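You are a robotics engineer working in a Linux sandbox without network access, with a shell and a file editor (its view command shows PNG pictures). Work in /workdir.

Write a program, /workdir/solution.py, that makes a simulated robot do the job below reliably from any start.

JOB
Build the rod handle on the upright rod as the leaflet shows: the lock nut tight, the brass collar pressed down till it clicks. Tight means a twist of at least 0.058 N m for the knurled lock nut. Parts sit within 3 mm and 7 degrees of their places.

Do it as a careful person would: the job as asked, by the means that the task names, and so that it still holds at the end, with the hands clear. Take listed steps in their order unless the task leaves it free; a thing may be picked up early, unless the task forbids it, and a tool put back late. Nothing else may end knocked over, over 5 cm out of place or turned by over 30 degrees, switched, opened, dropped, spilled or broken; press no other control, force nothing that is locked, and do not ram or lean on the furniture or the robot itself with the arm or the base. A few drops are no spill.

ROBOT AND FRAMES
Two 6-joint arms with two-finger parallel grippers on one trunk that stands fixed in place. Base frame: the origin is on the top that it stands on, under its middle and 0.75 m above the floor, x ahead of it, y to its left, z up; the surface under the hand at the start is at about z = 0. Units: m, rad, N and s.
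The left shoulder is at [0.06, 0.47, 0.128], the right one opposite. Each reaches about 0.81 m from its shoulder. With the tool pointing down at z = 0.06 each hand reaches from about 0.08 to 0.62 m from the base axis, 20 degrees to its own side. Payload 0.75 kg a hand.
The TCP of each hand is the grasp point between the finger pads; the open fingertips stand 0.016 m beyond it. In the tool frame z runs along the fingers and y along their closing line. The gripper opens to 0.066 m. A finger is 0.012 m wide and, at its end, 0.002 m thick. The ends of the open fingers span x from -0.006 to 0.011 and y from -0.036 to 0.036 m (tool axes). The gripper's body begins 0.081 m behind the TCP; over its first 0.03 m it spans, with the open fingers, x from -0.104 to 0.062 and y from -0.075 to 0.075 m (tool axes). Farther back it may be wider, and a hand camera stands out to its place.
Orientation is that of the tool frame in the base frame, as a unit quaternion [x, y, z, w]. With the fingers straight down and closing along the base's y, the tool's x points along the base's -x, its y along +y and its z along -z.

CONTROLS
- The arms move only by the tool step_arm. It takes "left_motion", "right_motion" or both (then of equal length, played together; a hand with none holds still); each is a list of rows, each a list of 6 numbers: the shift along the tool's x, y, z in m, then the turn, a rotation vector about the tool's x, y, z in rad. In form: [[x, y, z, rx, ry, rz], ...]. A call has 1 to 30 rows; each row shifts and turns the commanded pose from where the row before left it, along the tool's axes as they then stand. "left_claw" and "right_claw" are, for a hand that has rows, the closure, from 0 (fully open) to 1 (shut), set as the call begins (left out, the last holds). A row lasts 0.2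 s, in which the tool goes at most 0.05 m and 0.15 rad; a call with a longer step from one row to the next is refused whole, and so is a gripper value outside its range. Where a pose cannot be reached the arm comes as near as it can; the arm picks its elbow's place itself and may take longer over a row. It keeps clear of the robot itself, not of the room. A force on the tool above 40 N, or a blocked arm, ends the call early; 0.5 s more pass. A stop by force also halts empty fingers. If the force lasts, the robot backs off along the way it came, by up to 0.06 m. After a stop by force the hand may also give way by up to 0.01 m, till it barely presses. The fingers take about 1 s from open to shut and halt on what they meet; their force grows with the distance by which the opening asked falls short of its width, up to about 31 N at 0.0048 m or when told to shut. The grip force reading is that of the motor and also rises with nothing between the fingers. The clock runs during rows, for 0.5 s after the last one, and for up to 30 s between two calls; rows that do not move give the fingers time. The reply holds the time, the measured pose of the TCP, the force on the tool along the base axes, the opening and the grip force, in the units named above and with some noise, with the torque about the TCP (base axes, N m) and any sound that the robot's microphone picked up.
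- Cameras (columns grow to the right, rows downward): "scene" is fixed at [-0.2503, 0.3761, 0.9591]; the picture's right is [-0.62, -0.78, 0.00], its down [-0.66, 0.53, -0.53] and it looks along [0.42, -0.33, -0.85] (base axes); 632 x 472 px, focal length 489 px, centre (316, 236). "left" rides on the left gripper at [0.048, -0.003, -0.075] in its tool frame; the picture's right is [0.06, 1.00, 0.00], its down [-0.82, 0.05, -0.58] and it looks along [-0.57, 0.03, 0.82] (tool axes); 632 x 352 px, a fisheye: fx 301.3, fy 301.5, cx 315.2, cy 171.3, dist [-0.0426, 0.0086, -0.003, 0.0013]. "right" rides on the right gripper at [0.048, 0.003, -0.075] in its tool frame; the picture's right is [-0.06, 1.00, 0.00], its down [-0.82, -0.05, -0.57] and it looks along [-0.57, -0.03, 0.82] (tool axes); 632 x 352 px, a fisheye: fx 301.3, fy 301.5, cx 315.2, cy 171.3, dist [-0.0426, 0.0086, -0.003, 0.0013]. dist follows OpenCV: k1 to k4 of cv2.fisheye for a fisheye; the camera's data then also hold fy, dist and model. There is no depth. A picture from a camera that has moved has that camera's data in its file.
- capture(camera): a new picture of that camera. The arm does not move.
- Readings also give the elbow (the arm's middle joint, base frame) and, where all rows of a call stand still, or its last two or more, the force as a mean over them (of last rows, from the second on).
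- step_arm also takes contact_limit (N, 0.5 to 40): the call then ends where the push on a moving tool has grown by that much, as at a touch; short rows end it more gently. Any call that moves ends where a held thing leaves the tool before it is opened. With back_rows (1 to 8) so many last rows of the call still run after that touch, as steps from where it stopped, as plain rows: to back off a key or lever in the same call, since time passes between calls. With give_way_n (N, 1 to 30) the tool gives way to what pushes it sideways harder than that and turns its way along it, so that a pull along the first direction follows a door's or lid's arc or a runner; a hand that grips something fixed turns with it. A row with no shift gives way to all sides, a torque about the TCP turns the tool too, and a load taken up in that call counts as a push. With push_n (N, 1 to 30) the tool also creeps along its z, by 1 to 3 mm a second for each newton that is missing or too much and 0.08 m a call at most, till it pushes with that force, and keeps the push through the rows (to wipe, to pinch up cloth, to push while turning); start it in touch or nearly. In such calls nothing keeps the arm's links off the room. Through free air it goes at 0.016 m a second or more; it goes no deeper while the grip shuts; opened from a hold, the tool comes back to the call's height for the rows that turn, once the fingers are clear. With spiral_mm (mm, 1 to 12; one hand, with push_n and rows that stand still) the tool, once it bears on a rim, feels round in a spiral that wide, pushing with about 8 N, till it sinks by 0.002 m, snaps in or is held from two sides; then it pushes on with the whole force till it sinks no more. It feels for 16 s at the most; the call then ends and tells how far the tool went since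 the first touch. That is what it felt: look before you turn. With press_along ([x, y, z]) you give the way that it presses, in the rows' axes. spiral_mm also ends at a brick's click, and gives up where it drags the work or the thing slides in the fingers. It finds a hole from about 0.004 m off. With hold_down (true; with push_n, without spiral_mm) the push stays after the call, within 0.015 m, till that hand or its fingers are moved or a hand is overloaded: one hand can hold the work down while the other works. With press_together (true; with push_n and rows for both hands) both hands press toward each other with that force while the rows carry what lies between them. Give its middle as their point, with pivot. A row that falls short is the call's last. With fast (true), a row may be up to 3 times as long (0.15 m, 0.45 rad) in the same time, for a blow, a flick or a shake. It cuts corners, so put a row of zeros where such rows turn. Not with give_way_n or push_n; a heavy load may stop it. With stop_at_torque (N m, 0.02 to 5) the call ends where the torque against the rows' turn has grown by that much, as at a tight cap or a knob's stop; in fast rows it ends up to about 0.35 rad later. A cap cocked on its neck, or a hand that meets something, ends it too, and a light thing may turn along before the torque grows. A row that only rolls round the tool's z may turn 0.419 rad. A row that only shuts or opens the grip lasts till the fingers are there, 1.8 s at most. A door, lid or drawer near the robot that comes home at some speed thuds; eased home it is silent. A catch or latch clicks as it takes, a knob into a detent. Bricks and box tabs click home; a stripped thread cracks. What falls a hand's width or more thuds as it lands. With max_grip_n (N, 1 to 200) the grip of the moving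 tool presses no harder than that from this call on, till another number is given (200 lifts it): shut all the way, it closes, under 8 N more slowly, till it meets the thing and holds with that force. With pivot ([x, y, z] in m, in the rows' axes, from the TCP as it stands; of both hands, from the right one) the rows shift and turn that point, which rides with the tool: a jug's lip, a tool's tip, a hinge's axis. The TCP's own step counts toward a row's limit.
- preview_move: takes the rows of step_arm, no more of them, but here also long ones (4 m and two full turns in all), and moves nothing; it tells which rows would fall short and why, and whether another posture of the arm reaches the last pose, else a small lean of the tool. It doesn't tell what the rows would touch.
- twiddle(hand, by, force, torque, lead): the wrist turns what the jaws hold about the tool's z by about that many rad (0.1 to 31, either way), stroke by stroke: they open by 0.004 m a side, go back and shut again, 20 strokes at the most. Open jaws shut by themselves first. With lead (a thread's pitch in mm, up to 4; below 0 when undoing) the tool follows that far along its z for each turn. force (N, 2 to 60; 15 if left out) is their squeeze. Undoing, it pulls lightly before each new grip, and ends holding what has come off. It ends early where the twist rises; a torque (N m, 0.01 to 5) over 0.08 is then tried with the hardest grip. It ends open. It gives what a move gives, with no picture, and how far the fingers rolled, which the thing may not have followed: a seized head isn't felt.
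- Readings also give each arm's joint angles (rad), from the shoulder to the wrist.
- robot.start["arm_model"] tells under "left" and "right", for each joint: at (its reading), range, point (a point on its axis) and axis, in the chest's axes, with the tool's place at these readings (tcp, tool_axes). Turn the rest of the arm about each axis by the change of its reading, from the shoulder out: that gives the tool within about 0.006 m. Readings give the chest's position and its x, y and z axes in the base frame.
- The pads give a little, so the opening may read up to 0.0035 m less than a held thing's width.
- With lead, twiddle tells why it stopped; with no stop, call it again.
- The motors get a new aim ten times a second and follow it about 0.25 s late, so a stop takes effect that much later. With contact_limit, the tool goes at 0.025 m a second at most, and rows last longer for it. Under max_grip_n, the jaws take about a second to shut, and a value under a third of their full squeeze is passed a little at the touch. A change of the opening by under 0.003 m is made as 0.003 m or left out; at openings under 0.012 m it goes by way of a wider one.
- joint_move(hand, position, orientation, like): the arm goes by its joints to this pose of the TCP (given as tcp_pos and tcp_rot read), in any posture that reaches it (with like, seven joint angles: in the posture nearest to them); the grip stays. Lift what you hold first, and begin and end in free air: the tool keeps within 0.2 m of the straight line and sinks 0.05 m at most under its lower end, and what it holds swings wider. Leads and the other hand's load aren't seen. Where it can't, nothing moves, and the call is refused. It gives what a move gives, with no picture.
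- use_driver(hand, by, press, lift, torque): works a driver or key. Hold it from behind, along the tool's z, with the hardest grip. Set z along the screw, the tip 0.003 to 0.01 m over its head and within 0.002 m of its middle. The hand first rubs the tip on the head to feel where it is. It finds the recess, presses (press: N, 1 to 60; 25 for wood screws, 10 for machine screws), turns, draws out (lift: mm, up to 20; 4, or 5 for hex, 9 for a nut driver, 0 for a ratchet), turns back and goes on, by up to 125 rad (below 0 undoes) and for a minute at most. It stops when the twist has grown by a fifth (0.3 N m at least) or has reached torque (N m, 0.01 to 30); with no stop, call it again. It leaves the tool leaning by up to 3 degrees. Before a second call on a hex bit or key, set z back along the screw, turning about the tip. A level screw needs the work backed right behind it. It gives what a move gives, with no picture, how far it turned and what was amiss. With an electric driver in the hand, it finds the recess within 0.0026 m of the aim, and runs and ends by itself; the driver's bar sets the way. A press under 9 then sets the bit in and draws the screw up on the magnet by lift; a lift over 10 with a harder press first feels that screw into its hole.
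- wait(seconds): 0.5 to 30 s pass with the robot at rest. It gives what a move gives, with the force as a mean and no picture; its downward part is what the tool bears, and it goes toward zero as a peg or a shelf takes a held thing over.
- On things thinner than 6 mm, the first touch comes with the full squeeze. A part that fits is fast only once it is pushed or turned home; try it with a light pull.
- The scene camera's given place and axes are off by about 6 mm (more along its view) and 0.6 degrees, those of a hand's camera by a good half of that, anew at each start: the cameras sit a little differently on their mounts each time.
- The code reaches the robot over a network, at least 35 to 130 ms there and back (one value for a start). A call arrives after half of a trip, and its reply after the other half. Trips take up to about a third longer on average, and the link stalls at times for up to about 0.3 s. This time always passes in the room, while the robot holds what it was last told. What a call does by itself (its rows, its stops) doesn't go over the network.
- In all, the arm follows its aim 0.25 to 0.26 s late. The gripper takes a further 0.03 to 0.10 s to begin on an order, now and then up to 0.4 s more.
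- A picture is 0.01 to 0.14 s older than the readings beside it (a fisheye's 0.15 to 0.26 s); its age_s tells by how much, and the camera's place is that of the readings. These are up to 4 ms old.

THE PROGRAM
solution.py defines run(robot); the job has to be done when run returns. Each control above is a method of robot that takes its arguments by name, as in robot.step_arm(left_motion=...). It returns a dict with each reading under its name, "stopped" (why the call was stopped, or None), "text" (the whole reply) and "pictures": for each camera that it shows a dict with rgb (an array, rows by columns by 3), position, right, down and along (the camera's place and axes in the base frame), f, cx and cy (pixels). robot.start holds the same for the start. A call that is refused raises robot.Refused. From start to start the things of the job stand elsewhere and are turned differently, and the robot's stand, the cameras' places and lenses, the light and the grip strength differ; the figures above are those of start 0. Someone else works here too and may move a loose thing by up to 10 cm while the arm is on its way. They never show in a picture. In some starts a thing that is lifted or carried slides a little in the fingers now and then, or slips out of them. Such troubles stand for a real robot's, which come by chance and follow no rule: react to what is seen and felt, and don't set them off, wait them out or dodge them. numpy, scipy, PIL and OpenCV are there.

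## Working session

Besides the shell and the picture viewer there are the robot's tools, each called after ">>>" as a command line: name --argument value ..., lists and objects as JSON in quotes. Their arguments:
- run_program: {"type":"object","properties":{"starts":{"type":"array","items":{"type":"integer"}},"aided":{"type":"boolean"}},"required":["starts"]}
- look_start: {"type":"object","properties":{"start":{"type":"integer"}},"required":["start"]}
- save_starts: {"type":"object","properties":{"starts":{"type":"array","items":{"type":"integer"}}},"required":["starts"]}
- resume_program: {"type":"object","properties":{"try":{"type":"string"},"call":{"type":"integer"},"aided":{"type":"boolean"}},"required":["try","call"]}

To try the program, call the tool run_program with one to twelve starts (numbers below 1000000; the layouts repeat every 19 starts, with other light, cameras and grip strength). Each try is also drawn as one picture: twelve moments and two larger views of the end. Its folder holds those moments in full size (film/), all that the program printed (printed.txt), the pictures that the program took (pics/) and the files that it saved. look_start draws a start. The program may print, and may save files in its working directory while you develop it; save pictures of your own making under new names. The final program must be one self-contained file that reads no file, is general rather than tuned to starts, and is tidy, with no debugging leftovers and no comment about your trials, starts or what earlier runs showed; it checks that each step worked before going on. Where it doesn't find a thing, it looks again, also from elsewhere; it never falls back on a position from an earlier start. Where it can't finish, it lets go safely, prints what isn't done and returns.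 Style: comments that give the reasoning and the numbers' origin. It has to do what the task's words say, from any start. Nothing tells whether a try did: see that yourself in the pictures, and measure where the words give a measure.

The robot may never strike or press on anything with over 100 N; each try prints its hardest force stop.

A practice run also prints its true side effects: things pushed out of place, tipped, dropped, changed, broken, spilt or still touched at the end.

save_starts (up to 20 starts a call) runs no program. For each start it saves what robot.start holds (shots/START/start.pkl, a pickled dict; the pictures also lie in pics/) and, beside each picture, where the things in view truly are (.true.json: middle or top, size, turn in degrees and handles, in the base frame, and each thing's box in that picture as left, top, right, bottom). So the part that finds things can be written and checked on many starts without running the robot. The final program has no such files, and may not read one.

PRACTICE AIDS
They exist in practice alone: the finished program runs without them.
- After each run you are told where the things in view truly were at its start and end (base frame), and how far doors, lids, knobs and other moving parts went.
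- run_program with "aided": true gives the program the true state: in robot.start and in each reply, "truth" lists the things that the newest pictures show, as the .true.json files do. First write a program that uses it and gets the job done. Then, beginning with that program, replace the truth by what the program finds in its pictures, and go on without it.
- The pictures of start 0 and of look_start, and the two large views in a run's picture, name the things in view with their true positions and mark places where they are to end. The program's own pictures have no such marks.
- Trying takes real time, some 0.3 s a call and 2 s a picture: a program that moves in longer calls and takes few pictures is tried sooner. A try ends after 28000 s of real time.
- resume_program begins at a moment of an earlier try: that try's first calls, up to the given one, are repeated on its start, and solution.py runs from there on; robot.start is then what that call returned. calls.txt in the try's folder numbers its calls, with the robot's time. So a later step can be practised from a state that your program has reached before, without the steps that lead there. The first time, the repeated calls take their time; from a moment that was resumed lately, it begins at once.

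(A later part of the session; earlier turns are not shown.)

```bash
cd /workdir && tail -n +515 src/60_job.py; cat src/50_room.py; cat dev/rec.py; cat dev/ed.py; cat dev/sum.sh
```

```text
                    self.withdraw()

    def park(self):
        with suppress(Trouble):
            self.withdraw()
        for arm in self.out:
            with suppress(Trouble):
                self.room.travel(arm, PARKED)


def steps_of(job):
    steps = [('finding the rod', job.begin), ('finding the parts', job.look_round)]
    for kind, foot in zip(ORDER, final_feet()):
        steps.append((f'the {SHAPES[kind].name}', job.put_on, kind, foot))
        if kind == 'nut':
            steps.append(('tightening the nut', job.tighten, foot))
    return steps + [('pressing the collar home', job.press_collar, foot)]


def run(robot):
    job = Job(robot)
    steps = steps_of(job)
    try:
        while steps:
            job.persist(*steps[0][1:])
            steps.pop(0)
        print('The handle is built.')
    except Trouble as trouble:
        print(f'Giving up: {trouble}. Not done:', ', '.join(step[0] for step in steps))
    job.park()

# ---------------------------------------------------------------------------------------------
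# Keeping clear of things
# ---------------------------------------------------------------------------------------------

# The hand as balls (x, y, z, radius) in its own frame, from the task's extents and side views.
HAND_BALLS = np.array(
    [(0.052, 0, -0.079, 0.013), (0.03, 0, -0.088, 0.012)]  # camera and its stalk
    + [(x, y, -0.093, 0.02) for x in (-0.016, 0.016) for y in (-0.06, -0.03, 0, 0.03, 0.06)]
    + [(x, y, z, 0.016) for x, z in ((-0.09, -0.115), (-0.06, -0.13)) for y in (-0.015, 0.015)]
    + [(0, 0, -0.13, 0.036), (0, 0, -0.165, 0.036), (0, 0, -0.2, 0.042)])
# A finger likewise, with y counted outward from its gripping face.
FINGER_BALLS = np.array(
    [(x, 0.001, 0.0145, 0.0015) for x in (-0.001, 0.007)]
    + [(x, 0.002, 0.005, 0.003) for x in (-0.001, 0.008)]
    + [(x, 0.003, -0.008, 0.005) for x in (-0.002, 0.010)]
    + [(x, 0.005, -0.025, 0.008) for x in (-0.003, 0.012)]
    + [(x, 0.008, -0.05, 0.013) for x in (-0.005, 0.018)] + [(0.003, 0.008, -0.07, 0.018)])
# Parts of the robot as upright cylinders (radius, height), from the scene pictures.
TRUNK, ARM_BASE = ((0.055, 0.11), (0.035, 2)), ((0.11, 0.015), (0.065, 0.17))
# What the robot itself keeps a hand out of round them (mapped with preview_move, to 15 mm).
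TRUNK_ZONE, BASE_ZONE = ((0.05, 0.11), (0.03, 2)), ((0.108, 0.09), (0.07, 0.17))
TRAVEL_GAP = 0.025  # a travelling hand strays up to 1.5 cm from its way


def finger_balls(*openings):
    return np.vstack([np.c_[finger_points(FINGER_BALLS[:, :3], opening, side), FINGER_BALLS[:, 3]]
                      for side in (-1, 1) for opening in openings])


def to_upright(points, centre, radius, top):
    """Distance to a cylinder that stands on the table."""
    aside, above = norm(points[..., :2] - centre[:2]) - radius, points[..., 2] - top
    return np.where((aside > 0) & (above > 0), np.hypot(aside, above), np.maximum(aside, above))


def to_segment(points, a, b):
    t = np.clip(((points - a) * (b - a)).sum(-1) / ((b - a) ** 2).sum(-1), 0, 1)
    return norm(points - a - t[..., None] * (b - a))


def leeway(arm, q):
    """For each posture, how far the hand is from where the robot refuses to go for fear of meeting
    itself. The robot judges that by its own readings, not by where the hand truly is."""
    tcp, axes = arm.chain(q)[:2]
    balls = np.r_[HAND_BALLS, finger_balls(0.044)]
    points = tcp[:, None] + balls[:, :3] @ axes.transpose(0, 2, 1)
    gaps = [to_upright(points, centre, *size) - balls[:, 3]
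            for centre, zone in ((0 * UP, TRUNK_ZONE), (arm.shoulder, BASE_ZONE)) for size in zone]
    return np.min(gaps, axis=(0, 2))


def lift(arm, by):
    """Raises the hand. Where the robot refuses that, it goes away from its body as well."""
    position, axes = arm.hand()
    try:
        arm.glide((position + by, axes), 0.01)
    except Trouble:
        ways = [arm.solve((place, axes)) for place in circle(position + by, 0.03)]
        ways = np.array([q for q in ways if q is not None])
        if leeway(arm, arm.joints[None])[0] > TRAVEL_GAP or not len(ways):
            raise
        arm.follow([ways[leeway(arm, ways).argmax()]])


class Room:
    """What is known to stand about, and ways round it."""

    def __init__(self, base):
        self.base = base
        self.loose = []          # parts that lie about
        self.top = FLANGE_TOP    # of what is on the rod
        # The middle of the leaflet's foot and the way that it leans back. Till it is found, it
        # is taken to stand right behind the board.
        self.leaflet = (np.array([BOARD[0] + 0.02, -0.2, 0]), np.array([1.0, 0, 0]))

    def to_furniture(self, points):
        """Distance to the leaflet, the trunk and the arms' bases."""
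        gaps = [to_leaflet(points, self.leaflet)]
        gaps += [to_upright(points, self.base[0], *size) for size in TRUNK]
        for side in (-1, 1):
            shoulder = self.base[0] + self.base[1] @ (SHOULDER * [1, side, 1])
            gaps += [to_upright(points, shoulder, *size) for size in ARM_BASE]
        return np.min(gaps, axis=0)

    def gaps(self, arm, q, balls, spare=None):
        """For each posture, how far the balls (in the hand's frame) keep from the ground, and how
        far from all else but the part `spare`."""
        position, axes = arm.hand(q)
        points = position[:, None] + balls[:, :3] @ axes.transpose(0, 2, 1)
        ground = [points[..., 2]]
        for plate in (BOARD, STAND):
            beyond = abs(points) - plate
            ground.append(norm(np.maximum(beyond, 0)) + np.minimum(beyond.max(-1), 0))
        shoulder, elbow = (p @ self.base[1].T + self.base[0] for p in (arm.shoulder, arm.chain(q)[2]))
        others = [self.to_furniture(points), to_upright(points, 0 * UP, ROD_RADIUS, ROD_TOP),
                  to_upright(points, 0 * UP, 0.016, self.top),
                  to_segment(points, shoulder, elbow[:, None]) - 0.035]
        for part in self.loose + PEGS:
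            if part is not spare:
                local = abs((points - part.centre) @ frame_on(part.axis))
                others.append(to_upright(local, 0 * UP, part.shape.radius, part.shape.height / 2))
        return [(np.min(gaps, axis=0) - balls[:, 3]).min(1) for gaps in (ground, others)]

    def body_gap(self, arm, q):
        """The least gap round the forearm and the hand, without its fingers, in each posture.
        The wrist also keeps off the first joint's axis, where that joint cannot be steered."""
        elbow, wrist = (p @ self.base[1].T + self.base[0] for p in arm.chain(q)[2:])
        forearm = np.linspace(wrist, elbow, 9)
        gaps = np.minimum(self.to_furniture(forearm), to_upright(forearm, 0 * UP, 0.016, ROD_TOP))
        off_axis = norm((arm.chain(q)[3] - arm.shoulder)[:, :2]) - 0.08
        return np.min([*self.gaps(arm, q, HAND_BALLS), gaps.min(0) - 0.04, off_axis], axis=0)

    def clearance(self, arm, q, opening):
        """The least gap round the whole arm and what it holds, in each posture."""
        balls = finger_balls(opening)
        if arm.held:
            balls = np.r_[balls, [np.r_[arm.held.centre + arm.held.axis * 0.7 * h, r]
                                  for h, r in arm.held.shape.profile]]
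        return np.min([*self.gaps(arm, q, balls), self.body_gap(arm, q), leeway(arm, q)], axis=0)

    def route(self, arm, goal):
        """Postures to pass on the way to the goal: the shortest free way over a few raised and
        some random ones, testing a leg only when it is needed."""
        nodes = [arm.joints, goal]
        for position, axes in (arm.hand(), arm.hand(goal)):
            nodes += [arm.solve((position + UP * rise, axes)) for rise in (0.04, 0.08, 0.14, 0.22)]
        chance = np.random.default_rng(0)
        for t in chance.uniform(size=120):
            q = nodes[0] + t * (goal - nodes[0]) + chance.normal(size=6) * chance.uniform(0.1, 0.5)
            nodes.append(np.clip(q, JOINT_LOW, JOINT_HIGH))
        nodes = np.array([q for q in nodes if q is not None])
        gaps = self.clearance(arm, nodes, arm.opening)
        keep = (gaps > TRAVEL_GAP) & (arm.hand(nodes)[0][:, 2] < 0.42) | (np.arange(len(nodes)) < 2)
        nodes, gaps = nodes[keep], gaps[keep]
        lengths = norm((nodes[:, None] - nodes) * LEVERS) + 0.02
        while True:
            total, before = dijkstra(lengths, indices=0, return_predecessors=True)
            if np.isinf(total[1]):
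                raise Trouble('there is no free way')
            path = [1]
            while path[0]:
                path.insert(0, before[path[0]])
            for a, b in zip(path, path[1:]):
                t = np.linspace(0, 1, int(lengths[a, b] / 0.008) + 2)
                gap = self.clearance(arm, nodes[a] + np.outer(t, nodes[b] - nodes[a]), arm.opening)
                # Near a tight end of the way, the gap need only widen away from that end.
                needed = np.minimum(gaps[a] + 0.15 * t * lengths[a, b],
                                    gaps[b] + 0.15 * (1 - t) * lengths[a, b]) - 0.004
                if np.any(gap < np.minimum(needed, TRAVEL_GAP)):
                    lengths[a, b] = lengths[b, a] = 0
                    break
            else:
                return nodes[path]

    def travel(self, arm, goal, **options):
        """Takes the arm to the posture, round everything."""
        corners = self.route(arm, goal)
        way = []
        for a, b in zip(corners, corners[1:]):
            # A first small step takes up the joints' play before the leg begins.
            way += [a + (b - a) * 0.02, b]
        arm.follow(way, **options)
        if 0.025 < norm((arm.joints - goal) * LEVERS) < 0.08:
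            arm.follow([goal])
        if norm(arm.hand()[0] - arm.hand(goal)[0]) > 0.03:
            raise Trouble('the arm did not arrive')


LEAFLET_WIDTH, LEAFLET_HEIGHT, LEAFLET_LEAN = 0.42, 0.265, np.radians(22)


def to_leaflet(points, leaflet):
    """Distance to the wedge that the standing leaflet fills."""
    foot, back = leaflet
    d = points - foot
    return np.max([d @ (UP * np.sin(LEAFLET_LEAN) - back * np.cos(LEAFLET_LEAN)),
                   abs(d @ np.cross(UP, back)) - LEAFLET_WIDTH / 2,
                   d[..., 2] - LEAFLET_HEIGHT], axis=0)


# ---- development only ----
import pickle, time, traceback, zlib
np.set_printoptions(suppress=True, linewidth=200, precision=4)
class _Log:
    f = open('log.pkl', 'wb')
    def append(s, e): pickle.dump(e, s.f); s.f.flush()
LOG = _Log()
T0 = time.time()
class Rec:
    def __init__(s, robot):
        s._r = robot; s.start = robot.start; s.Refused = robot.Refused; s.truth = robot.start.get('truth'); s.n = 0; s.t = 0
    def __getattr__(s, name):
        def call(**kw):
            r = getattr(s._r, name)(**kw); s.n += 1; s.t = r.get('time', s.t)
            if name == 'capture' and r.get('truth'): s.truth = r['truth']
            LOG.append(dict(call=name, kw=kw, n=s.n, r={k: v for k, v in r.items() if k != 'pictures'}))
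            ex = [l for l in r['text'].split('\n') if not l.startswith(('left_', 'right_', 'time', 'chest', 'right joints', 'left joints', 'taken'))]
            if ex: dbg('   >>', name, ex)
            return r
        return call
DBG = open('debug.txt', 'w')
REC = None
def dbg(*a):
    print(f'[{REC.n} {REC.t:.0f}s {time.time()-T0:.0f}r]', *a, file=DBG, flush=True)
_look = Arm.look
_snap = Arm.snap
def snap(self):
    self._pic = _snap(self); self._before = self.camera_model(self.joints, self.errors); return self._pic
Arm.snap = snap
def look(self, bare_from):
    v = _look(self, bare_from); picture, before = self._pic, self._before
    v.n = REC.n
    LOG.append(dict(call='view', n=REC.n, arm=self.name, picture=picture, pose=v.pose, before=before, free=np.packbits(v.free), truth=REC.truth, held=self.held and (self.held.kind, self.held.centre, self.held.axis),
                    hand=self.hand(), joints=self.joints, opening=self.opening, top=bare_from, base=self.base, coh=self.camera_on_hand, matches=v.matches))
    dbg('   look', self.name, 'matches', v.matches, 'corr', ((v.pose[0] - before[0]) * 1e3).round(1), np.degrees(rotation_vector(v.pose[1] @ before[1].T)).round(2))
    return v
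Arm.look = look
_run = run
def run(robot):
    global REC
    REC = Rec(robot)
    _run(REC)
    import resource; dbg('END cpu', time.process_time(), 'rss', resource.getrusage(0).ru_maxrss / 1e3)
NAMES = {s.name: k for k, s in SHAPES.items()}
ORIGIN = {}
def truths(kind=None):
    out = []
    for t in REC.truth or []:
        if t['name'] in ('rod stand', 'rod work board'):
            c = np.array(t['centre'])
            if t['name'] in ORIGIN and norm(ORIGIN[t['name']] - c) > 0: dbg('   MOVED', t['name'], c, t['yaw'], t['tilt'])
            ORIGIN[t['name']] = c
    for t in REC.truth or []:
        if t['name'] in NAMES and kind in (None, NAMES[t['name']]) and 'rod stand' in ORIGIN:
            out.append((NAMES[t['name']], np.array(t['centre']) - ORIGIN['rod stand'] * [1, 1, 0], t))
    return out
def versus(tag, p):
    T = truths(p.kind); s = ''
    if T:
        k, c, t = min(T, key=lambda x: norm(x[1] - p.centre)); s = f"err {((p.centre - c) * 1e3).round(1)} true tilt {t['tilt']} yaw {t['yaw']}"
    dbg('  ', tag, p.kind, (p.centre * 1e3).round(1), 'tilt %.1f score %.2f' % (np.degrees(angle_between(p.axis, UP)), p.score), s)
def wrap(cls, name, after):
    f = getattr(cls, name)
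    def g(self, *a, **k):
        r = f(self, *a, **k); after(self, r, *a, **k); return r
    setattr(cls, name, g)
wrap(Job, 'single_out', lambda j, r, kind: versus('SINGLED', r))
def _after_measure(j, r, arm):
    versus('measure moved %.1f lean %.0f op %.1f' % (r * 1e3, np.degrees(np.arctan2(arm.held.axis[0], -arm.held.axis[2])), arm.opening * 1e3), arm.carried())
    LOG.append(dict(call='fit', n=REC.n, part=(arm.held.kind, arm.carried().centre, arm.carried().axis)))
wrap(Job, 'measure', _after_measure)
wrap(Job, 'plan', lambda j, g, p: dbg('   plan', p.kind, p.centre, g and (g.arm.name, round(g.worth, 1), g.pose[1][:, 2].round(2), g.arm.solve(g.pose).round(1))))
wrap(Job, 'take_stock', lambda j, r, *a: dbg('   stock', [(p.kind, round(float(p.score), 2)) for p in r], len(j.room.loose)))
wrap(Arm, 'settle', lambda a, r, pose, point, *x: dbg('   settle', 'OFF' * int(r > 0.0025), (norm(a.jacobian(a.joints)[:3] @ a.strain) * 1e3).round(1), ((a.hand()[0] + a.hand()[1] @ point - pose[0] - pose[1] @ point) * 1e3).round(1)))
wrap(Arm, 'follow', lambda a, r, *x, **k: a.held and norm(a.carried().foot[:2]) < 0.01 and dbg('      foot', (a.carried().foot * 1e3).round(1), a.reply[a.name + '_ft_force']))
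wrap(Job, 'find_on_rod', lambda j, r, arm, kind, foot: (LOG.append(dict(call='onrod', n=REC.n, kind=kind, foot=foot)), dbg('STACK', kind, r and (round((r.foot[2] - foot) * 1e3, 1), round(r.score, 2)), [(k, c * 1e3, t['tilt'], t['foot_top_z']) for k, c, t in sorted(truths(), key=lambda x: x[1][2]) if norm(c[:2]) < 0.02][-1:])))
def _state(job):
    P = lambda p: p and (p.kind, p.centre, p.axis, p.score)
    return dict(arms=[{k: (P(v) if k == 'held' else v) for k, v in a.__dict__.items() if k not in ('robot', 'reply')} for a in job.arms],
                room={k: ([P(p) for p in v] if k == 'loose' else v) for k, v in job.room.__dict__.items()}, out=[a.name for a in job.out])
STEP = [0]
def _after_step(job, r, *a):
    STEP[0] += 1; dbg('CHECKPOINT', STEP[0], a[1:]); pickle.dump((STEP[0], _state(job)), open(f'state{REC.n}.pkl', 'wb'))
wrap(Job, 'persist', _after_step)
def resume(path, only=None):
    """Skips to the step after a checkpoint."""
    global steps_of
    _steps = steps_of
    def steps_of(job):
        n, s = pickle.load(open(path, 'rb')); STEP[0] = n
        for a, d in zip(job.arms, s['arms']): a.__dict__.update(d); a.held = d['held'] and Part(*d['held'])
        job.room.__dict__.update(s['room']); job.room.loose = [Part(*p) for p in s['room']['loose']]
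        job.out = {a for a in job.arms if a.name in s['out']}
        return _steps(job)[n:] if only is None else [_steps(job)[i] for i in only]
def only(*idx):
    global steps_of
    _steps = steps_of
    steps_of = lambda job: [_steps(job)[i] for i in idx]
def sub(f, a, b, n=1):
    s = open(f).read(); assert s.count(a) >= 1, (f, a); open(f, 'w').write(s.replace(a, b) if n == 0 else s.replace(a, b, n))
def between(f, a, b, new):
    s = open(f).read(); i = s.index(a); j = s.index(b, i) if b else len(s); open(f, 'w').write(s[:i] + new + s[j:])
B, V, F, A, R, J, D = 'src/10_base.py src/20_view.py src/30_find.py src/40_arm.py src/50_room.py src/60_job.py dev/rec.py'.split()
for d in /workdir/runs/$1*; do echo "== $(basename $d)"; grep "Trouble:\|Error\|>>\|MOVED\|twists\|OFF" $d/debug.txt | grep -v ">> [a-z_]* \['stops so far[^']*'\]" | sed 's/np.float64//g; s/array//g; s/  */ /g; s/ [0-9]*s [0-9]*r\]/]/' | cut -c1-150 | head -${2:-14}; grep STACK $d/debug.txt | sed 's/np.float64//g; s/.*STACK//; s/\[.*//; s/[(),]//g' | tr -d '\n'; echo; done
```

```bash
cd /workdir && cat src/20_view.py src/30_find.py
```

```text
# ---------------------------------------------------------------------------------------------
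# Pictures, and fitting known outlines to them
# ---------------------------------------------------------------------------------------------

def sample(image, pixels):
    """The image at fractional (column, row) places."""
    grid = pixels.reshape(-1, pixels.shape[-2], 2).astype(np.float32)
    values = cv2.remap(image, grid, None, cv2.INTER_LINEAR, borderMode=cv2.BORDER_REPLICATE)
    return values.reshape(pixels.shape[:-1] + image.shape[2:])


class View:
    """A picture with its lens and its camera's pose (axes: right, down, along)."""

    def __init__(self, picture, pose):
        self.pose = pose
        self.focal = np.array([picture['f'], picture.get('fy', picture['f'])])
        self.middle = np.array([picture['cx'], picture['cy']])
        self.fisheye = picture.get('dist')
        self.image = cv2.GaussianBlur(np.asarray(picture['rgb'], np.float32), (0, 0), 0.7)
        self.free = np.zeros(self.image.shape[:2], np.uint8)  # 0 where the view is blocked
        self.free[2:-2, 2:-2] = 1

    def log(self):
        """In logarithms light and colour cast are mere offsets; the 12 calms the dark's grain."""
        return np.log(self.image + 12)

    def _stretch(self, angle):
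        return 1 + sum(k * angle ** (2 * i + 2) for i, k in enumerate(self.fisheye))

    def project(self, points, pose=None):
        position, axes = pose or self.pose
        p = (points - position) @ axes
        if self.fisheye is None:
            return p[..., :2] / p[..., 2:] * self.focal + self.middle
        angle = np.arctan2(norm(p[..., :2]), p[..., 2])[..., None]
        return unit(p[..., :2]) * angle * self._stretch(angle) * self.focal + self.middle

    def on_plane(self, pixels, height):
        """Where the pixels' rays meet a level plane."""
        x = (np.asarray(pixels, float) - self.middle) / self.focal
        radius = norm(x)[..., None]
        angle = np.arctan(radius)
        if self.fisheye is not None:
            for _ in range(6):
                angle = radius / self._stretch(angle)
        ray = np.concatenate([unit(x) * np.sin(angle), np.cos(angle)], -1) @ self.pose[1].T
        return self.pose[0] + ray * (height - self.pose[0][2]) / np.minimum(ray[..., 2:], -1e-3)

    def scale_at(self, point):
        """Pixels per metre."""
        return self.focal[0] / norm(point - self.pose[0])

    def sees(self, pixels):
        return sample(self.free, pixels) > 0

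    def silhouette(self, points, border=0):
        """A mask of the hull of the points, `border` pixels wider."""
        hull = cv2.convexHull(np.round(self.project(points)).astype(np.int32))
        mask = cv2.fillConvexPoly(np.zeros_like(self.free), hull, 1)
        return cv2.polylines(mask, [hull], True, 1, 2 * border + 1) > 0

    def across(self, points, tangents):
        """The pixels of points on edges, and the edges' normals in the picture."""
        pixels = self.project(points)
        along = self.project(points + 2e-4 * tangents) - pixels
        return pixels, unit(np.c_[-along[:, 1], along[:, 0]])

    def nearest_edges(self, pixels, normals, reach, strength=None):
        """Looks along each normal for a strong, near edge. Gives its pixel and its strength."""
        offsets = np.arange(-reach - 0.5, reach + 0.6, 0.5)
        line = pixels[:, None] + normals[:, None] * offsets[:, None]
        half = normals[:, None] / 2
        if strength is None:
            g = norm(sample(self.image, line + half) - sample(self.image, line - half))
        else:
            g = strength(line, half)
        peaks = g[:, 1:-1] * ((g[:, 1:-1] >= g[:, 2:]) & (g[:, 1:-1] > g[:, :-2]))
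        i = np.arange(len(pixels))
        k = (peaks * np.exp(-(offsets[1:-1] / reach) ** 2)).argmax(1) + 1
        vertex = (g[i, k - 1] - g[i, k + 1]) / (2 * (g[i, k - 1] + g[i, k + 1]) - 4 * g[i, k] - 1e-6)
        found = pixels + normals * (offsets[k] + 0.5 * np.clip(vertex, -1, 1))[:, None]
        return found, peaks[i, k - 1] * self.sees(found) * self.sees(pixels)


EDGE = 4.0  # grey levels per pixel; the cameras' grain stays below this


def fit_step(pixels_of, found, normals, tolerance, prior):
    """A robust least-squares step that brings model edges onto found ones.

    pixels_of(step) gives the model's pixels and prior(step) the other residuals, in standard
    deviations. Returns the step and the information that the edges alone give about it."""
    def misses(step):
        return ((pixels_of(step) - found) * normals).sum(1) / tolerance

    zero = np.zeros(6)
    miss, pull = misses(zero), prior(zero)
    slope = np.array([misses(e) - miss for e in np.eye(6) * 1e-6]).T / 1e-6
    pull_slope = np.array([prior(e) - pull for e in np.eye(6) * 1e-6]).T / 1e-6
    step = zero
    for softness in (9, 4, 1, 1, 1):
        weighted = slope.T / (1 + (miss + slope @ step) ** 2 / softness)
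        step = -np.linalg.solve(weighted @ slope + pull_slope.T @ pull_slope,
                                weighted @ miss + pull_slope.T @ pull)
    return step, weighted @ slope


def visible(profile, bore, eye, points):
    """Which points on a turned body the body itself does not hide (all in its own frame)."""
    way = points[:, None] + unit(eye - points)[:, None] * np.geomspace(4e-4, 0.1, 22)[:, None]
    radius = norm(way[..., :2])
    wall = np.interp(way[..., 2], profile[:, 0], profile[:, 1], 0, 0)
    return ~((radius < wall - 2e-5) & (radius > bore + 2e-5)).any(1)


def turned_edges(profile, bore, eye, spacing):
    """Points and tangents of the rims and flanks that an eye sees of a turned body."""
    points, tangents = [], []
    mouths = [(profile[0, 0], bore), (profile[-1, 0], bore)] if bore else []
    for h, r in list(profile) + mouths:
        a = np.linspace(0, 2 * np.pi, max(10, int(2 * np.pi * r / spacing)), endpoint=False)
        points.append(np.c_[r * np.cos(a), r * np.sin(a), h + 0 * a])
        tangents.append(np.c_[-np.sin(a), np.cos(a), 0 * a])
    aside = norm(eye[:2]) + 1e-9
    for (h0, r0), (h1, r1) in zip(profile, profile[1:]):
        if h1 == h0:
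            continue
        grazing = (r0 + (r1 - r0) / (h1 - h0) * (eye[2] - h0)) / aside
        if abs(grazing) > 0.97:
            continue
        count = max(1, int((h1 - h0) * aside / norm(eye - UP * (h0 + h1) / 2) / spacing))
        for a in np.arctan2(eye[1], eye[0]) + np.array([-1, 1]) * np.arccos(grazing):
            out = np.array([np.cos(a), np.sin(a), 0])
            low, run = out * r0 + UP * h0, out * (r1 - r0) + UP * (h1 - h0)
            points.append(low + run * (np.arange(count)[:, None] + 0.5) / count)
            tangents.append(np.tile(unit(run), (count, 1)))
    points, tangents = np.vstack(points), np.vstack(tangents)
    seen = visible(profile, bore, eye, points)
    return points[seen], tangents[seen]


def plate_edges(plate, spacing):
    """Points round the top of the board or the stand, and their outward directions."""
    points, outward = [], []
    for axis, sign in ((0, 1), (0, -1), (1, 1), (1, -1)):
        run = np.arange(0.008 - plate[1 - axis], plate[1 - axis] - 0.007, spacing)[:, None]
        out = np.eye(3)[axis] * sign
        points.append(out * plate[axis] + np.eye(3)[1 - axis] * run + UP * plate[2])
        outward.append(np.tile(out, (len(run), 1)))
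    return np.vstack(points), np.vstack(outward)


def bench_edges(view, reach, bare_from):
    """Matches of the edges of the board, its pegs, the stand and the rod: points, pixels and normals."""
    warmth = view.log() @ np.float32([1, 0, -1])
    red = view.image[..., 0]
    eye = view.pose[0]
    matches = []
    # Outward, the blue board gives way to the warmer table and the red stand to the blue board.
    for plate, spacing, sign, least in ((BOARD, 0.005, 1, 0.2), (STAND, 0.003, -1, 0.5)):
        points, outward = plate_edges(plate, spacing)
        if reach < 10:  # the flanks blur the edges that face the camera
            averted = (unit(eye - points) * outward).sum(1) < 0.05
            points, outward = points[averted], outward[averted]

        def strength(line, half):
            change = sample(warmth, line + 8 * half) - sample(warmth, line - 8 * half)
            step = sample(red, line + half) - sample(red, line - half)
            return np.maximum(sign * step, 0) * (sign * change > least)

        pixels, normals = view.across(points, np.cross(UP, outward))
        matches.append((points, normals, *view.nearest_edges(pixels, normals, reach, strength)))
    if reach < 5:
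        ring = about(2, np.arange(8) * np.pi / 4)
        points = np.vstack([peg.foot + UP * peg.shape.height + ring[..., 0] * peg.shape.radius
                            for peg in PEGS])
        pixels, normals = view.across(points, np.tile(ring[..., 1], (len(PEGS), 1)))
        found, strengths = view.nearest_edges(pixels, normals, reach)
        matches.append((points, normals, found, strengths * (view.scale_at(points) > 750)))
    if reach < 10 and bare_from < ROD_TOP - 2 * TAPER:
        rod = np.array([(bare_from, ROD_RADIUS), (ROD_TOP - TAPER, ROD_RADIUS),
                        (ROD_TOP, TIP_RADIUS)])
        points, tangents = turned_edges(rod, 0, eye, 0.0008)
        keep = (points[:, 2] > ROD_TOP - 0.04) | (np.arange(len(points)) % 3 == 0)
        keep &= points[:, 2] > bare_from + 0.002
        pixels, normals = view.across(points[keep], tangents[keep])
        matches.append((points[keep], normals, *view.nearest_edges(pixels, normals, reach)))
    points, normals, found, strengths = (np.concatenate(m) for m in zip(*matches))
    good = strengths > EDGE
    return points[good], found[good], normals[good]


def locate_camera(view, doubt, bare_from):
    """Corrects the view's pose against the bench. `doubt` is how far off (m) it may be; its
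    turn may be off by 3 rad per metre of that. Returns the edges' information and number."""
    guess = view.pose
    spread = np.repeat([doubt, 3 * doubt], 3)
    for reach in [r for r in (50, 35, 22, 12) if r < doubt * 4000] + [8, 6, 4, 2.5, 2]:
        points, found, normals = bench_edges(view, reach, bare_from)
        so_far = np.r_[view.pose[0] - guess[0], rotation_vector(view.pose[1] @ guess[1].T)]
        # Neighbouring edge points err alike, so the guess counts three times as sure as it is.
        step, information = fit_step(lambda s: view.project(points, nudged(view.pose, s)), found,
                                     normals, reach / 4, lambda s: 3 * (so_far + s) / spread)
        view.pose = nudged(view.pose, step)
    on_edge = abs(((view.project(points) - found) * normals).sum(1)) < 0.8
    return information / 9, int(on_edge.sum())


# A finger in the hand's frame, with y counted outward from its gripping face (from the hand
# cameras' pictures; the task gives the tip's z): the corners of its blade and of its knuckle.
FINGER_BACK, FINGER_TIP_TOP = (0.0199, 0.0121, -0.0309), (0.0081, 0.0, 0.016)
FINGER_TIP_LOW, FINGER_BELLY = (-0.0022, 0.0, 0.016), (-0.0116, 0.0, -0.0409)
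FINGER_BLADE = [FINGER_BACK, FINGER_TIP_TOP, FINGER_TIP_LOW, FINGER_BELLY, (-0.016, 0, -0.065),
                (0.024, 0.016, -0.045), (0.02, 0, -0.065)]
FINGER_KNUCKLE = [(0.024, 0, -0.043), (0.0305, 0, -0.05), (0.0305, 0.02, -0.05),
                  (0.02, 0.03, -0.075), (-0.016, 0, -0.065), (0, 0.02, -0.085)]


def finger_points(corners, opening, side):
    return (np.array(corners) + [0, opening / 2, 0]) * [1, side, 1]


def locate_on_hand(views, opening):
    """The camera's place in the hand's frame, from the dark outline of the open fingers.
    The views come with the camera's nominal pose in that frame."""
    points, tangents = [], []
    for side in (-1, 1):
        corners = finger_points(FINGER_BLADE[:4], opening, side)
        for a, b, count in zip(corners, corners[1:], (20, 12, 20)):
            points.append(a + (b - a) * np.linspace(0.1, 0.9, count)[:, None])
            tangents.append(np.tile(unit(b - a) * side, (count, 1)))
    points, tangents = np.vstack(points), np.vstack(tangents)
    view = views[0]
    view.image = np.mean([v.image for v in views], axis=0)  # only the fingers stay sharp
    grey = np.log(cv2.GaussianBlur(view.image.mean(2), (0, 0), 1.3) + 15)
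    normals = view.across(points, tangents)[1]
    # The mounts are off by about 3 mm along each axis; search four times that.
    shifts, fits = np.array(list(product(range(-12, 13), repeat=3))) / 1000, []
    for some in np.split(shifts, 25):
        pixels = view.project(points - some[:, None])
        contrast = sample(grey, pixels + 2.5 * normals) - sample(grey, pixels - 2.5 * normals)
        fits.append(np.clip(contrast, -0.4, 0.4).mean(1))
    view.pose = (view.pose[0] + shifts[np.argmax(fits)], view.pose[1])
    for reach in (4, 3, 2):
        pixels, normals = view.across(points, tangents)
        found = view.nearest_edges(pixels, normals, reach)[0]
        step = fit_step(lambda s: view.project(points, nudged(view.pose, s)), found, normals,
                        reach / 4, lambda s: s / np.repeat([0.003, 1e-5], 3))[0]
        view.pose = nudged(view.pose, step)
    return view.pose


def find_bench(picture):
    """The bench's pose in the robot's base frame, to about 1 cm, or None."""
    axes = np.c_[picture['right'], picture['down'], picture['along']]
    view = View(picture, (np.array(picture['position']), axes))
    cell = 0.002
    x, y = np.meshgrid(np.arange(-0.05, 0.55, cell), np.arange(-0.6, 0.6, cell), indexing='ij')
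    places = np.stack([x, y, 0 * x + STAND[2]], -1)
    top_down = sample(view.log(), view.project(places))
    warmth = top_down[..., 0] - top_down[..., 2]
    redness = top_down[..., 0] - top_down[..., 1]
    # The stand is the rectangle of its size that is redder and warmer than what borders it.
    u, v = np.meshgrid(*[np.arange(-55, 56) * cell] * 2, indexing='ij')
    best = (0.0, None)
    for turn in np.radians(np.arange(-30, 31, 2)):
        local = np.stack([u, v, 0 * u], -1) @ about(2, turn)
        beyond = np.maximum(abs(local[..., 0]) - STAND[0], abs(local[..., 1]) - STAND[1])
        inner, outer = (beyond < 0) & (beyond > -0.02), (beyond > 0) & (beyond < 0.02)
        fit = cv2.filter2D(warmth + redness, -1, inner / inner.sum() - outer / outer.sum())
        i = np.unravel_index(fit.argmax(), fit.shape)
        best = max(best, (fit[i], (places[i] * [1, 1, 0], about(2, turn))), key=lambda b: b[0])
    return best[1] if best[0] > 0.8 else None  # the stand scores about 2



# ---------------------------------------------------------------------------------------------
# Finding the parts
# ---------------------------------------------------------------------------------------------

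def outline_matches(part, view, reach):
    """The part's edge points in free view, their normals, and the nearest edges' pixels and
    strengths."""
    frame = frame_on(part.axis)
    points, tangents = turned_edges(part.shape.profile, part.shape.bore,
                                    (view.pose[0] - part.centre) @ frame,
                                    3 / view.scale_at(part.centre))
    points = part.centre + points @ frame.T
    pixels, normals = view.across(points, tangents @ frame.T)

    def strength(line, half):
        """Only what changes across the model's edge counts, not what changes along it."""
        along = half[..., ::-1] * [1, -1]
        change = [norm(sample(view.image, line + d) - sample(view.image, line - d))
                  for d in (half, along)]
        brightness = sample(view.image, line).mean((1, 2))[:, None] + 25
        return np.maximum(change[0] - 0.7 * change[1], 0) / brightness

    found, strengths = view.nearest_edges(pixels, normals, reach, strength)
    seen = view.sees(pixels)
    return points[seen], normals[seen], found[seen], strengths[seen]


PART_EDGE = 0.05  # relative change per pixel; the grain stays below this


def fit_part(guess, views, reaches, spread=(0.004, 0.004, 0.004, 0.2)):
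    """Moves a part till its outline lies on the pictures' edges. `spread` tells how far the
    guess may be off along x, y and z and in its turn. The score is the outline's share found."""
    part, spread = guess, np.repeat(spread, [1, 1, 1, 3])
    for reach in reaches if views else ():
        matches = [outline_matches(part, view, reach) for view in views]
        normals, found, strengths = (np.concatenate([m[i] for m in matches]) for i in (1, 2, 3))
        good = strengths > PART_EDGE
        if good.sum() < 8:
            return Part(guess.kind, guess.centre, guess.axis)

        def pixels_of(step):
            turn = rotation(step[3:])
            return np.vstack([view.project((m[0] - part.centre) @ turn.T + part.centre + step[:3])
                              for view, m in zip(views, matches)])[good]

        so_far = np.r_[part.centre - guess.centre, np.cross(guess.axis, part.axis)]
        step = fit_step(pixels_of, found[good], normals[good], reach / 4,
                        lambda s: 3 * (so_far + s) / spread)[0]
        miss = ((pixels_of(step) - found[good]) * normals[good]).sum(1)
        part = Part(part.kind, part.centre + step[:3], rotation(step[3:]) @ part.axis,
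                    np.exp(-(miss / 0.9) ** 2).sum() / len(good))
    return part


def find_leaflet(views):
    """The middle of the leaflet's foot and the way that it leans back, or None. Its white sheet
    is found first by its lower edge, then by its side edges."""
    def brighter(inside, outside):
        total = count = 0
        for view in views:
            a, b, grey = view.project(inside), view.project(outside), view.log().mean(2)
            seen = view.sees(a) & view.sees(b)
            total += (np.clip(sample(grey, a) - sample(grey, b), -0.25, 0.25) * seen).sum(1)
            count += seen.sum(1)
        return total / (count + 20)

    turn, x, y = (a.ravel() for a in np.meshgrid(np.radians(np.arange(-24, 24.1, 0.75)),
                                                 np.arange(0.13, 0.36, 0.0015), (-0.22, 0.22)))
    back, along = np.moveaxis(about(2, turn)[:, None, :, :2], -1, 0)
    line = np.c_[x, y, 0 * x][:, None] + along * np.c_[np.linspace(-0.12, 0.12, 17)]
    fit = brighter(line + 0.002 * back, line - 0.002 * back) * ~over(line, BOARD, 0.008).any(1)
    i = fit.argmax()
    if fit[i] < 0.1:  # the sheet's edge scores about 0.2
        return None
    back, along = back[i, 0], along[i, 0]
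    feet = line[i, 8] + along * np.c_[np.arange(-0.2, 0.2, 0.001)]
    rise = (UP + back * np.tan(LEAFLET_LEAN)) * np.c_[np.linspace(0.005, 0.12, 32)]
    outward = along * np.c_[[1, -1] * 16]
    sides = feet[:, None] + rise + outward * LEAFLET_WIDTH / 2
    foot = feet[brighter(sides - 0.003 * outward, sides + 0.003 * outward).argmax()]
    return foot - 0.004 * back, back  # its card stands out that much before the edge seen


# Colours as logarithms against the grey table: brightness, red over green, green over blue.
# Each has its mean and its spread over many lights and angles; the metal ones glint.
COLOURS = {'rubber': ((-0.95, 0.01, -0.06), (0.25, 0.04, 0.04)),
           'pale': ((0.05, 0.12, 0.26), (0.35, 0.13, 0.11)),
           'dark': ((-0.60, 0.57, 0.22), (0.30, 0.08, 0.08)),
           'seat': ((-1.15, 0.10, -0.06), (0.35, 0.12, 0.07)),
           'hood': ((-0.15, -0.06, -0.10), (0.50, 0.06, 0.07)),
           'nut': ((-0.50, -0.58, -0.44), (0.55, 0.19, 0.22)),
           'cone': ((0.05, 0.12, 0.26), (0.35, 0.13, 0.11)),
           'collar': ((-0.25, 0.10, 0.34), (0.40, 0.13, 0.22))}
BOARD_TO_TABLE = np.array([0.81, 0.57, 0.27])  # the same in red, green and blue


def mark_things(view, room):
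    """Gives the view `colour` (as above) and `thing`: 1 where a pixel differs from the bare
    table, board or stand, -1 where it does not, and 0 where that cannot be told."""
    pixels = np.indices(view.free.shape)[::-1].transpose(1, 2, 0)
    table, board, stand = (view.on_plane(pixels, z) for z in (0, BOARD[2], STAND[2]))
    free = view.free.copy()
    for peg in PEGS:
        free[view.silhouette(peg.rims())] = 0
    for z in np.arange(STAND[2], min(ROD_TOP, view.pose[0][2] - 0.04), 0.02):
        radius = 0.017 if z < room.top else ROD_RADIUS + 0.001
        if (UP * z - view.pose[0]) @ view.pose[1][:, 2] > 0:
            free[view.silhouette(np.r_[circle(UP * z, radius), circle(UP * (z + 0.02), radius)])] = 0
    past_stand = ~over(stand, STAND, 0.002) & ~over(board, STAND, 0.002)
    sight = np.linspace(table[2::4, 2::4], view.pose[0], 14)
    on_table = cv2.resize(room.to_furniture(sight).min(0), free.shape[::-1]) > 0.004
    on_table &= (table[..., 0] > -0.225) & (norm(table) < 0.6)  # it ends 0.235 m behind the rod
    grounds = [past_stand & on_table & ~over(board, BOARD) & ~over(table, BOARD, 0.001),
               past_stand & over(board, BOARD), over(stand, STAND)]
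    grounds = [cv2.erode(ground * free, np.ones((5, 5))) > 0 for ground in grounds]
    log = view.log()
    excess, known = np.zeros_like(log), np.zeros_like(free)
    for ground in grounds:
        if ground.sum() > 300:
            excess[ground], known[ground] = log[ground] - np.median(log[ground], 0), 1

    def size(d):
        """Shadows change the brightness far more than the hue."""
        return np.hypot(d.mean(2) / 0.33, norm(d - d.mean(2, keepdims=True)) / 0.13)

    odd = size(excess)
    for _ in range(3):  # takes soft shadows out: they are smooth over about 12 mm
        weight = (known * np.exp(-odd ** 2))[..., None]
        smooth = cv2.GaussianBlur(np.dstack([excess * weight, weight]), (0, 0),
                                  0.012 * view.focal[0] / view.pose[0][2])
        odd = size(excess - smooth[..., :3] / (smooth[..., 3:] + 1e-4))
    # A blurred edge lies where the difference has about half its size.
    thing = odd > np.maximum(1.2, 0.45 * cv2.dilate(odd, np.ones((5, 5))))
    # The steel hood on the table, or cork in the sun, may stand out by its edges alone.
    sharp = log - cv2.GaussianBlur(log, (0, 0), 3)
    edges = np.min([np.hypot(*[norm(g) for g in np.gradient(image, axis=(0, 1))])
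                    for image in (log, sharp)], axis=0) > PART_EDGE
    closed = ndimage.binary_fill_holes(ndimage.binary_closing((thing | edges) & known, iterations=2))
    thing |= ndimage.binary_dilation(ndimage.binary_erosion(closed, iterations=6), iterations=4)
    view.thing = (np.where(thing, 1, -1) * known).astype(np.float32)
    white = np.median(np.r_[log[grounds[0]], log[grounds[1]] + BOARD_TO_TABLE], 0)
    view.colour = np.float16((log - white) @ [[1 / 3, 1, 0], [1 / 3, -1, 1], [1 / 3, 0, -1]])


def resting_axes(kind, place):
    """The ways in which a part may rest there: on an end, leaning on a plate's edge, or lying."""
    axes = [UP]
    for plate in (BOARD, STAND):
        beyond = abs(place[:2]) - plate[:2]
        if abs(beyond.max()) < 0.02:
            outward = np.eye(3)[beyond.argmax()] * np.sign(place)
            axes += [UP * np.cos(tilt) + outward * np.sin(tilt) for tilt in (0.4, 0.65)]
    turns = np.arange(0, np.pi, np.pi / (12 if kind == 'seat' else 6))
    axes += list(about(2, turns)[..., 0])
    return axes if SHAPES[kind].reversible else axes + [-axis for axis in axes]


def best_cover(kind, axis, place, views):
    """Shifts a resting part about the place till it covers the most pixels of things."""
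    rims = Part(kind, 0 * UP, axis).rims()
    span = np.linspace(-1, 1, 13) * (0.03 if kind == 'seat' else 0.012)
    centres = place * [1, 1, 0] + np.stack(np.meshgrid(span, span, 0), -1).reshape(-1, 3)
    centres[:, 2] = (ground_height(centres[:, None] + rims) - rims[:, 2]).max(1)
    cover = 0
    for view in views:
        middle = centres[len(centres) // 2]
        inside = np.argwhere(view.silhouette(middle + rims))[:, ::-1] - view.project(middle)
        if len(inside):
            some = inside[np.linspace(0, len(inside) - 1, 250).astype(int)]
            cover += sample(view.thing, view.project(centres)[:, None] + some).mean(1) * len(inside)
    return Part(kind, centres[np.argmax(cover)], axis, np.max(cover))


def likeness(part, views):
    """How well a fitted part explains the pictures: by its outline on edges, by things inside
    and bare ground round it, and by its colour. True parts get over 1.3, shadows under 1."""
    inside, rim, colours = [], [], []
    for view in views:
        mask = view.silhouette(part.rims())
        wider = view.silhouette(part.rims(), int(0.004 * view.scale_at(part.centre)) + 1)
        inside.append(view.thing[mask])
        rim.append(view.thing[wider & ~mask])
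        near_end = part.axis * np.sign((view.pose[0] - part.centre) @ part.axis)
        mouth = circle(part.centre + near_end * part.shape.height / 2, part.shape.bore, part.axis)
        colours.append(view.colour[mask & ~view.silhouette(mouth) & (view.thing != 0)])
    inside, rim, colours = (np.concatenate(a) for a in (inside, rim, colours))
    if len(colours) < 40:
        return -1.0
    overlap = (inside > 0).sum() / ((inside != 0).sum() + (rim > 0).sum() + (inside == 0).sum() / 5)
    mean, spread = COLOURS[part.kind]
    strange = norm((np.median(colours, 0) - mean) / spread)
    upright = abs(part.axis[2]) if part.shape.reversible else part.axis[2]
    unusual = upright < (-0.5 if part.kind == 'seat' else 0.5)
    return part.score + overlap - 0.15 * max(strange - 1.5, 0) - 0.12 * unusual


def recognise(place, views, kinds):
    """The part that best explains the thing seen at the place, with its likeness as score."""
    ring = circle(place, 0.02)
    worth = [view.sees(view.project(ring)).mean() ** 2 * view.scale_at(place) for view in views]
    views = [views[i] for i in np.argsort(worth)[::-1][:4] if worth[i] > 0.4 * max(worth)]
    guesses = []
    for kind in kinds:
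        covers = [best_cover(kind, axis, place, views) for axis in resting_axes(kind, place)]
        guesses += covers[:1] + sorted(covers[1:], key=lambda p: -p.score)[:3]
    most = max(guess.score for guess in guesses)
    best = Part(guesses[0].kind, place, UP, -1.0)
    for guess in guesses:
        guess.score, share = 0.0, guess.score / max(most, 1)
        if share > 0.4 and likeness(guess, views) > 0.25:
            # Most parts stand level, so a tilt has to fit clearly better to be believed.
            for tilt, bonus in ((0.2, 0), (1e-4, 0.05))[:1 + int(abs(guess.axis[2]))]:
                part = fit_part(guess, views, (6, 4, 3, 2, 2), (0.004, 0.004, 0.002, tilt))
                part.score = likeness(part, views) + bonus
                best = max(best, part, key=lambda p: p.score)
    return best


def find_parts(views, kinds, middle, half_sizes):
    """The parts within a rectangle, in views whose things are marked."""
    x, y = (middle[i] + np.arange(-half_sizes[i], half_sizes[i], 0.002) for i in (0, 1))
    places = np.stack(np.meshgrid(x, y, 0.0), -1)[:, :, 0]
    places[..., 2] = ground_height(places) + 0.008
    pixels = [np.float32(view.project(places)) for view in views]
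    tried, parts = np.zeros(places.shape[:2], bool), []
    while True:
        votes = np.array([sample(view.thing, p) for view, p in zip(views, pixels)])
        share = (ndimage.gaussian_filter(np.maximum(votes, 0).sum(0), 3)
                 / (ndimage.gaussian_filter(abs(votes).sum(0), 3) + 0.25)) * ~tried
        if share.max() < 0.4:  # the collar, the smallest part, reaches about 0.6
            return parts
        place = places[np.unravel_index(share.argmax(), share.shape)]
        tried |= norm(places - place) < 0.012
        part = recognise(place, views, kinds)
        if part.score > 1.1:
            parts.append(part)
            for view in views:
                view.thing[view.silhouette(part.rims(), 2)] = 0
```

```bash
cd /workdir && ls runs | tail -20; for d in runs/024* runs/025* runs/026*; do echo == $d; grep -B4 "did not get round" $d/debug.txt | grep -i "settle" ; grep "settle OFF" $d/debug.txt | cut -c1-100; done
```

```text
022_start49
022_start50
024_start39
024_start40
024_start41
024_start44
024_start45
024_start51
024_start52
024_start55
025_start40
025_start41
026_start39
026_start40
026_start41
026_start46
026_start47
026_start53
026_start54
026_start56
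== runs/024_start39
== runs/024_start40
== runs/024_start41
[285 387s 680r]    settle OFF 0.0 [ 1.2 -0.3  2.9]
[600 794s 1791r]    settle OFF 3.9 [ 0.2  2.7 -1.1]
== runs/024_start44
[330 445s 752r]    settle OFF 3.5 [-0.5  0.2 -3.4]
[388 516s 880r]    settle OFF 3.5 [-2.3  1.   0.6]
[512 677s 1307r]    settle OFF 4.9 [-1.8 -0.7 -3.8]
== runs/024_start45
[686 931s 1967r]    settle OFF 0.0 [-1.  -1.2  3. ]
== runs/024_start51
[220 300s 551r]    settle OFF 1.2 [-0.4 -0.5  2.7]
[508 638s 1120r]    settle OFF 4.3 [-7.1 -2.3 -1. ]
[618 802s 1780r]    settle OFF 4.1 [-0.3 -1.1 -3.4]
[717 977s 2012r]    settle OFF 5.0 [-0.5 -0.6 -2.7]
== runs/024_start52
[139 228s 376r]    settle OFF 0.0 [-0.3 -0.9  3. ]
[548 728s 1348r]    settle OFF 3.6 [-1.8 -2.4 -3.1]
[608 813s 1725r]    settle OFF 4.7 [-0.8 -0.9 -4.8]
== runs/024_start55
[193 269s 482r]    settle OFF 0.0 [-0.7  0.3  3. ]
[254 335s 595r]    settle OFF 2.1 [ 0.2  1.7 -3.5]
== runs/025_start40
== runs/025_start41
== runs/026_start39
[457 604s 2210r]    settle OFF 3.9 [-3.6  1.9  3.5]
[685 876s 2993r]    settle OFF 2.0 [0.2 0.4 2.5]
[694 891s 3061r]    settle OFF 5.8 [-0.2  0.9  4.2]
== runs/026_start40
[291 434s 1597r]    settle OFF 3.9 [ 1.6 -2.6  2.9]
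[768 1058s 3521r]    settle OFF 3.8 [-1.9 -1.4 -1. ]
[775 1064s 3537r]    settle OFF 3.6 [ 0.8  1.4 -2.5]
== runs/026_start41
[165 270s 900r]    settle OFF 4.6 [-1.  -0.7  5.8]
[260 410s 1434r]    settle OFF 3.6 [ 0.3  0.6 -2.6]
[492 706s 2346r]    settle OFF 3.7 [-0.1  2.7  5. ]
[709 982s 2972r]    settle OFF 5.0 [ 1.3 -2.2  1.2]
== runs/026_start46
[396 505s 1966r]    settle OFF 1.6 [ 1.  -0.2 -2.5]
== runs/026_start47
[400 544s 1991r]    settle OFF 1.8 [-1.4  0.6 -2.6]
[405 548s 2003r]    settle OFF 3.7 [ 2.   0.3 -3.3]
[435 589s 2086r]    settle OFF 4.0 [-2.5 -0.5 -5.3]
[456 620s 2123r]    settle OFF 2.8 [ 1.3  0.9 -2.2]
== runs/026_start53
[713 1002s 3067r]    settle OFF 5.1 [ 1.3 -0.3 -2.4]
[837 1208s 3695r]    settle OFF 0.9 [ 0.8  0.1 -2.5]
[887 1266s 3828r]    settle OFF 4.0 [-1.3  0.7 -5.5]
== runs/026_start54
[70 110s 451r]    settle OFF 1.9 [ 0.6  0.1 -2.9]
[117 168s 689r]    settle OFF 0.9 [-0.  -0.7 -2.8]
[160 223s 846r]    settle OFF 0.0 [ 0.8  0.5 -2.8]
[717 924s 3454r]    settle OFF 0.0 [ 0.2 -1.1  2.3]
[757 972s 3557r]    settle OFF 0.0 [-0.6 -0.3  2.4]
[911 1160s 3846r]    settle OFF 3.7 [-3.7  0.5 -0.6]
[935 1187s 3965r]    settle OFF 0.0 [ 0.4 -0.2  2.9]
== runs/026_start56
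[182 280s 970r]    settle OFF 0.0 [-0.   0.2  2.8]
[394 552s 1979r]    settle OFF 1.1 [-0.1  0.  -2.5]grep: runs/025_start40/debug.txt: No such file or directory
grep: runs/025_start40/debug.txt: No such file or directory
grep: runs/025_start41/debug.txt: No such file or directory
grep: runs/025_start41/debug.txt: No such file or directory
```

```bash
cd /workdir && cat dev/mv.py; python3 dev/mv.py 026_start41 158 166; python3 dev/mv.py 026_start47 428 436;  python3 dev/mv.py 026_start53 880 888
```

```text
exec(open('/workdir/dev/lib.py').read())
L=load(sys.argv[1]); a,b=int(sys.argv[2]),int(sys.argv[3])
for e in L:
    if a<=e['n']<=b and e['call']=='step_arm':
        h='left' if 'left_motion' in e['kw'] else 'right'; r=e['r']
        print(e['n'],h[0],len(e['kw'][h+'_motion']),r[h+'_tcp_pos'],np.delete(r[h+'_joint angles'],2).round(2),r[h+'_ft_force'],r[h+'_opening'])
159 l 4 [0.1841, 0.098, 0.0574] [0.95 0.57 1.55 0.61 1.62 0.72] [2.8, -1.7, 5.3] 0.045
160 l 1 [0.1843, 0.0983, 0.0552] [0.95 0.57 1.55 0.61 1.61 0.72] [1.6, -2.0, 4.8] 0.045
163 l 3 [0.1833, 0.0977, 0.0417] [0.95 0.6  1.57 0.62 1.58 0.69] [0.5, 1.8, 11.8] 0.0442
164 l 1 [0.1833, 0.0976, 0.0415] [0.95 0.6  1.57 0.62 1.58 0.68] [5.9, -0.3, 21.3] 0.044
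165 l 1 [0.1833, 0.0978, 0.0414] [0.95 0.6  1.57 0.62 1.58 0.68] [-0.9, 5.9, 11.8] 0.0445
166 l 5 [0.1833, 0.0978, 0.0414] [0.95 0.6  1.57 0.62 1.58 0.68] [-0.1, 5.5, 12.1] 0.0445
430 l 7 [0.2847, -0.0752, 0.0853] [1.02 0.54 1.47 0.82 0.67 1.83] [3.4, -3.6, 4.9] 0.038
433 l 5 [0.2818, -0.0701, 0.0504] [1.03 0.58 1.52 0.9  0.62 1.74] [2.7, -3.6, 4.8] 0.038
434 l 1 [0.2806, -0.0712, 0.0508] [1.03 0.58 1.52 0.91 0.61 1.74] [0.7, 0.3, -3.0] 0.038
435 l 1 [0.2799, -0.0722, 0.0518] [1.03 0.58 1.52 0.92 0.61 1.72] [1.7, -3.4, -0.5] 0.038
436 l 5 [0.2801, -0.0717, 0.0515] [1.03 0.58 1.52 0.91 0.62 1.74] [-4.4, 6.5, -3.2] 0.0439
881 l 3 [0.2862, -0.176, 0.0597] [1.14 0.88 0.92 0.5  0.72 2.33] [-9.2, 20.1, 1.0] 0.044
884 l 5 [0.2866, -0.1773, 0.0325] [1.14 0.92 0.94 0.53 0.66 2.28] [2.6, -3.0, 5.4] 0.044
885 l 1 [0.2841, -0.1764, 0.0309] [1.14 0.92 0.95 0.54 0.67 2.27] [6.2, -12.0, -1.1] 0.044
886 l 1 [0.2835, -0.1755, 0.0305] [1.14 0.92 0.95 0.55 0.68 2.26] [5.8, -15.2, -0.9] 0.044
887 l 1 [0.2832, -0.1751, 0.0296] [1.14 0.92 0.95 0.55 0.68 2.25] [5.2, -13.9, 0.4] 0.044
888 l 5 [0.2833, -0.175, 0.0294] [1.14 0.92 0.95 0.55 0.68 2.25] [4.2, -7.8, 0.6] 0.044
```

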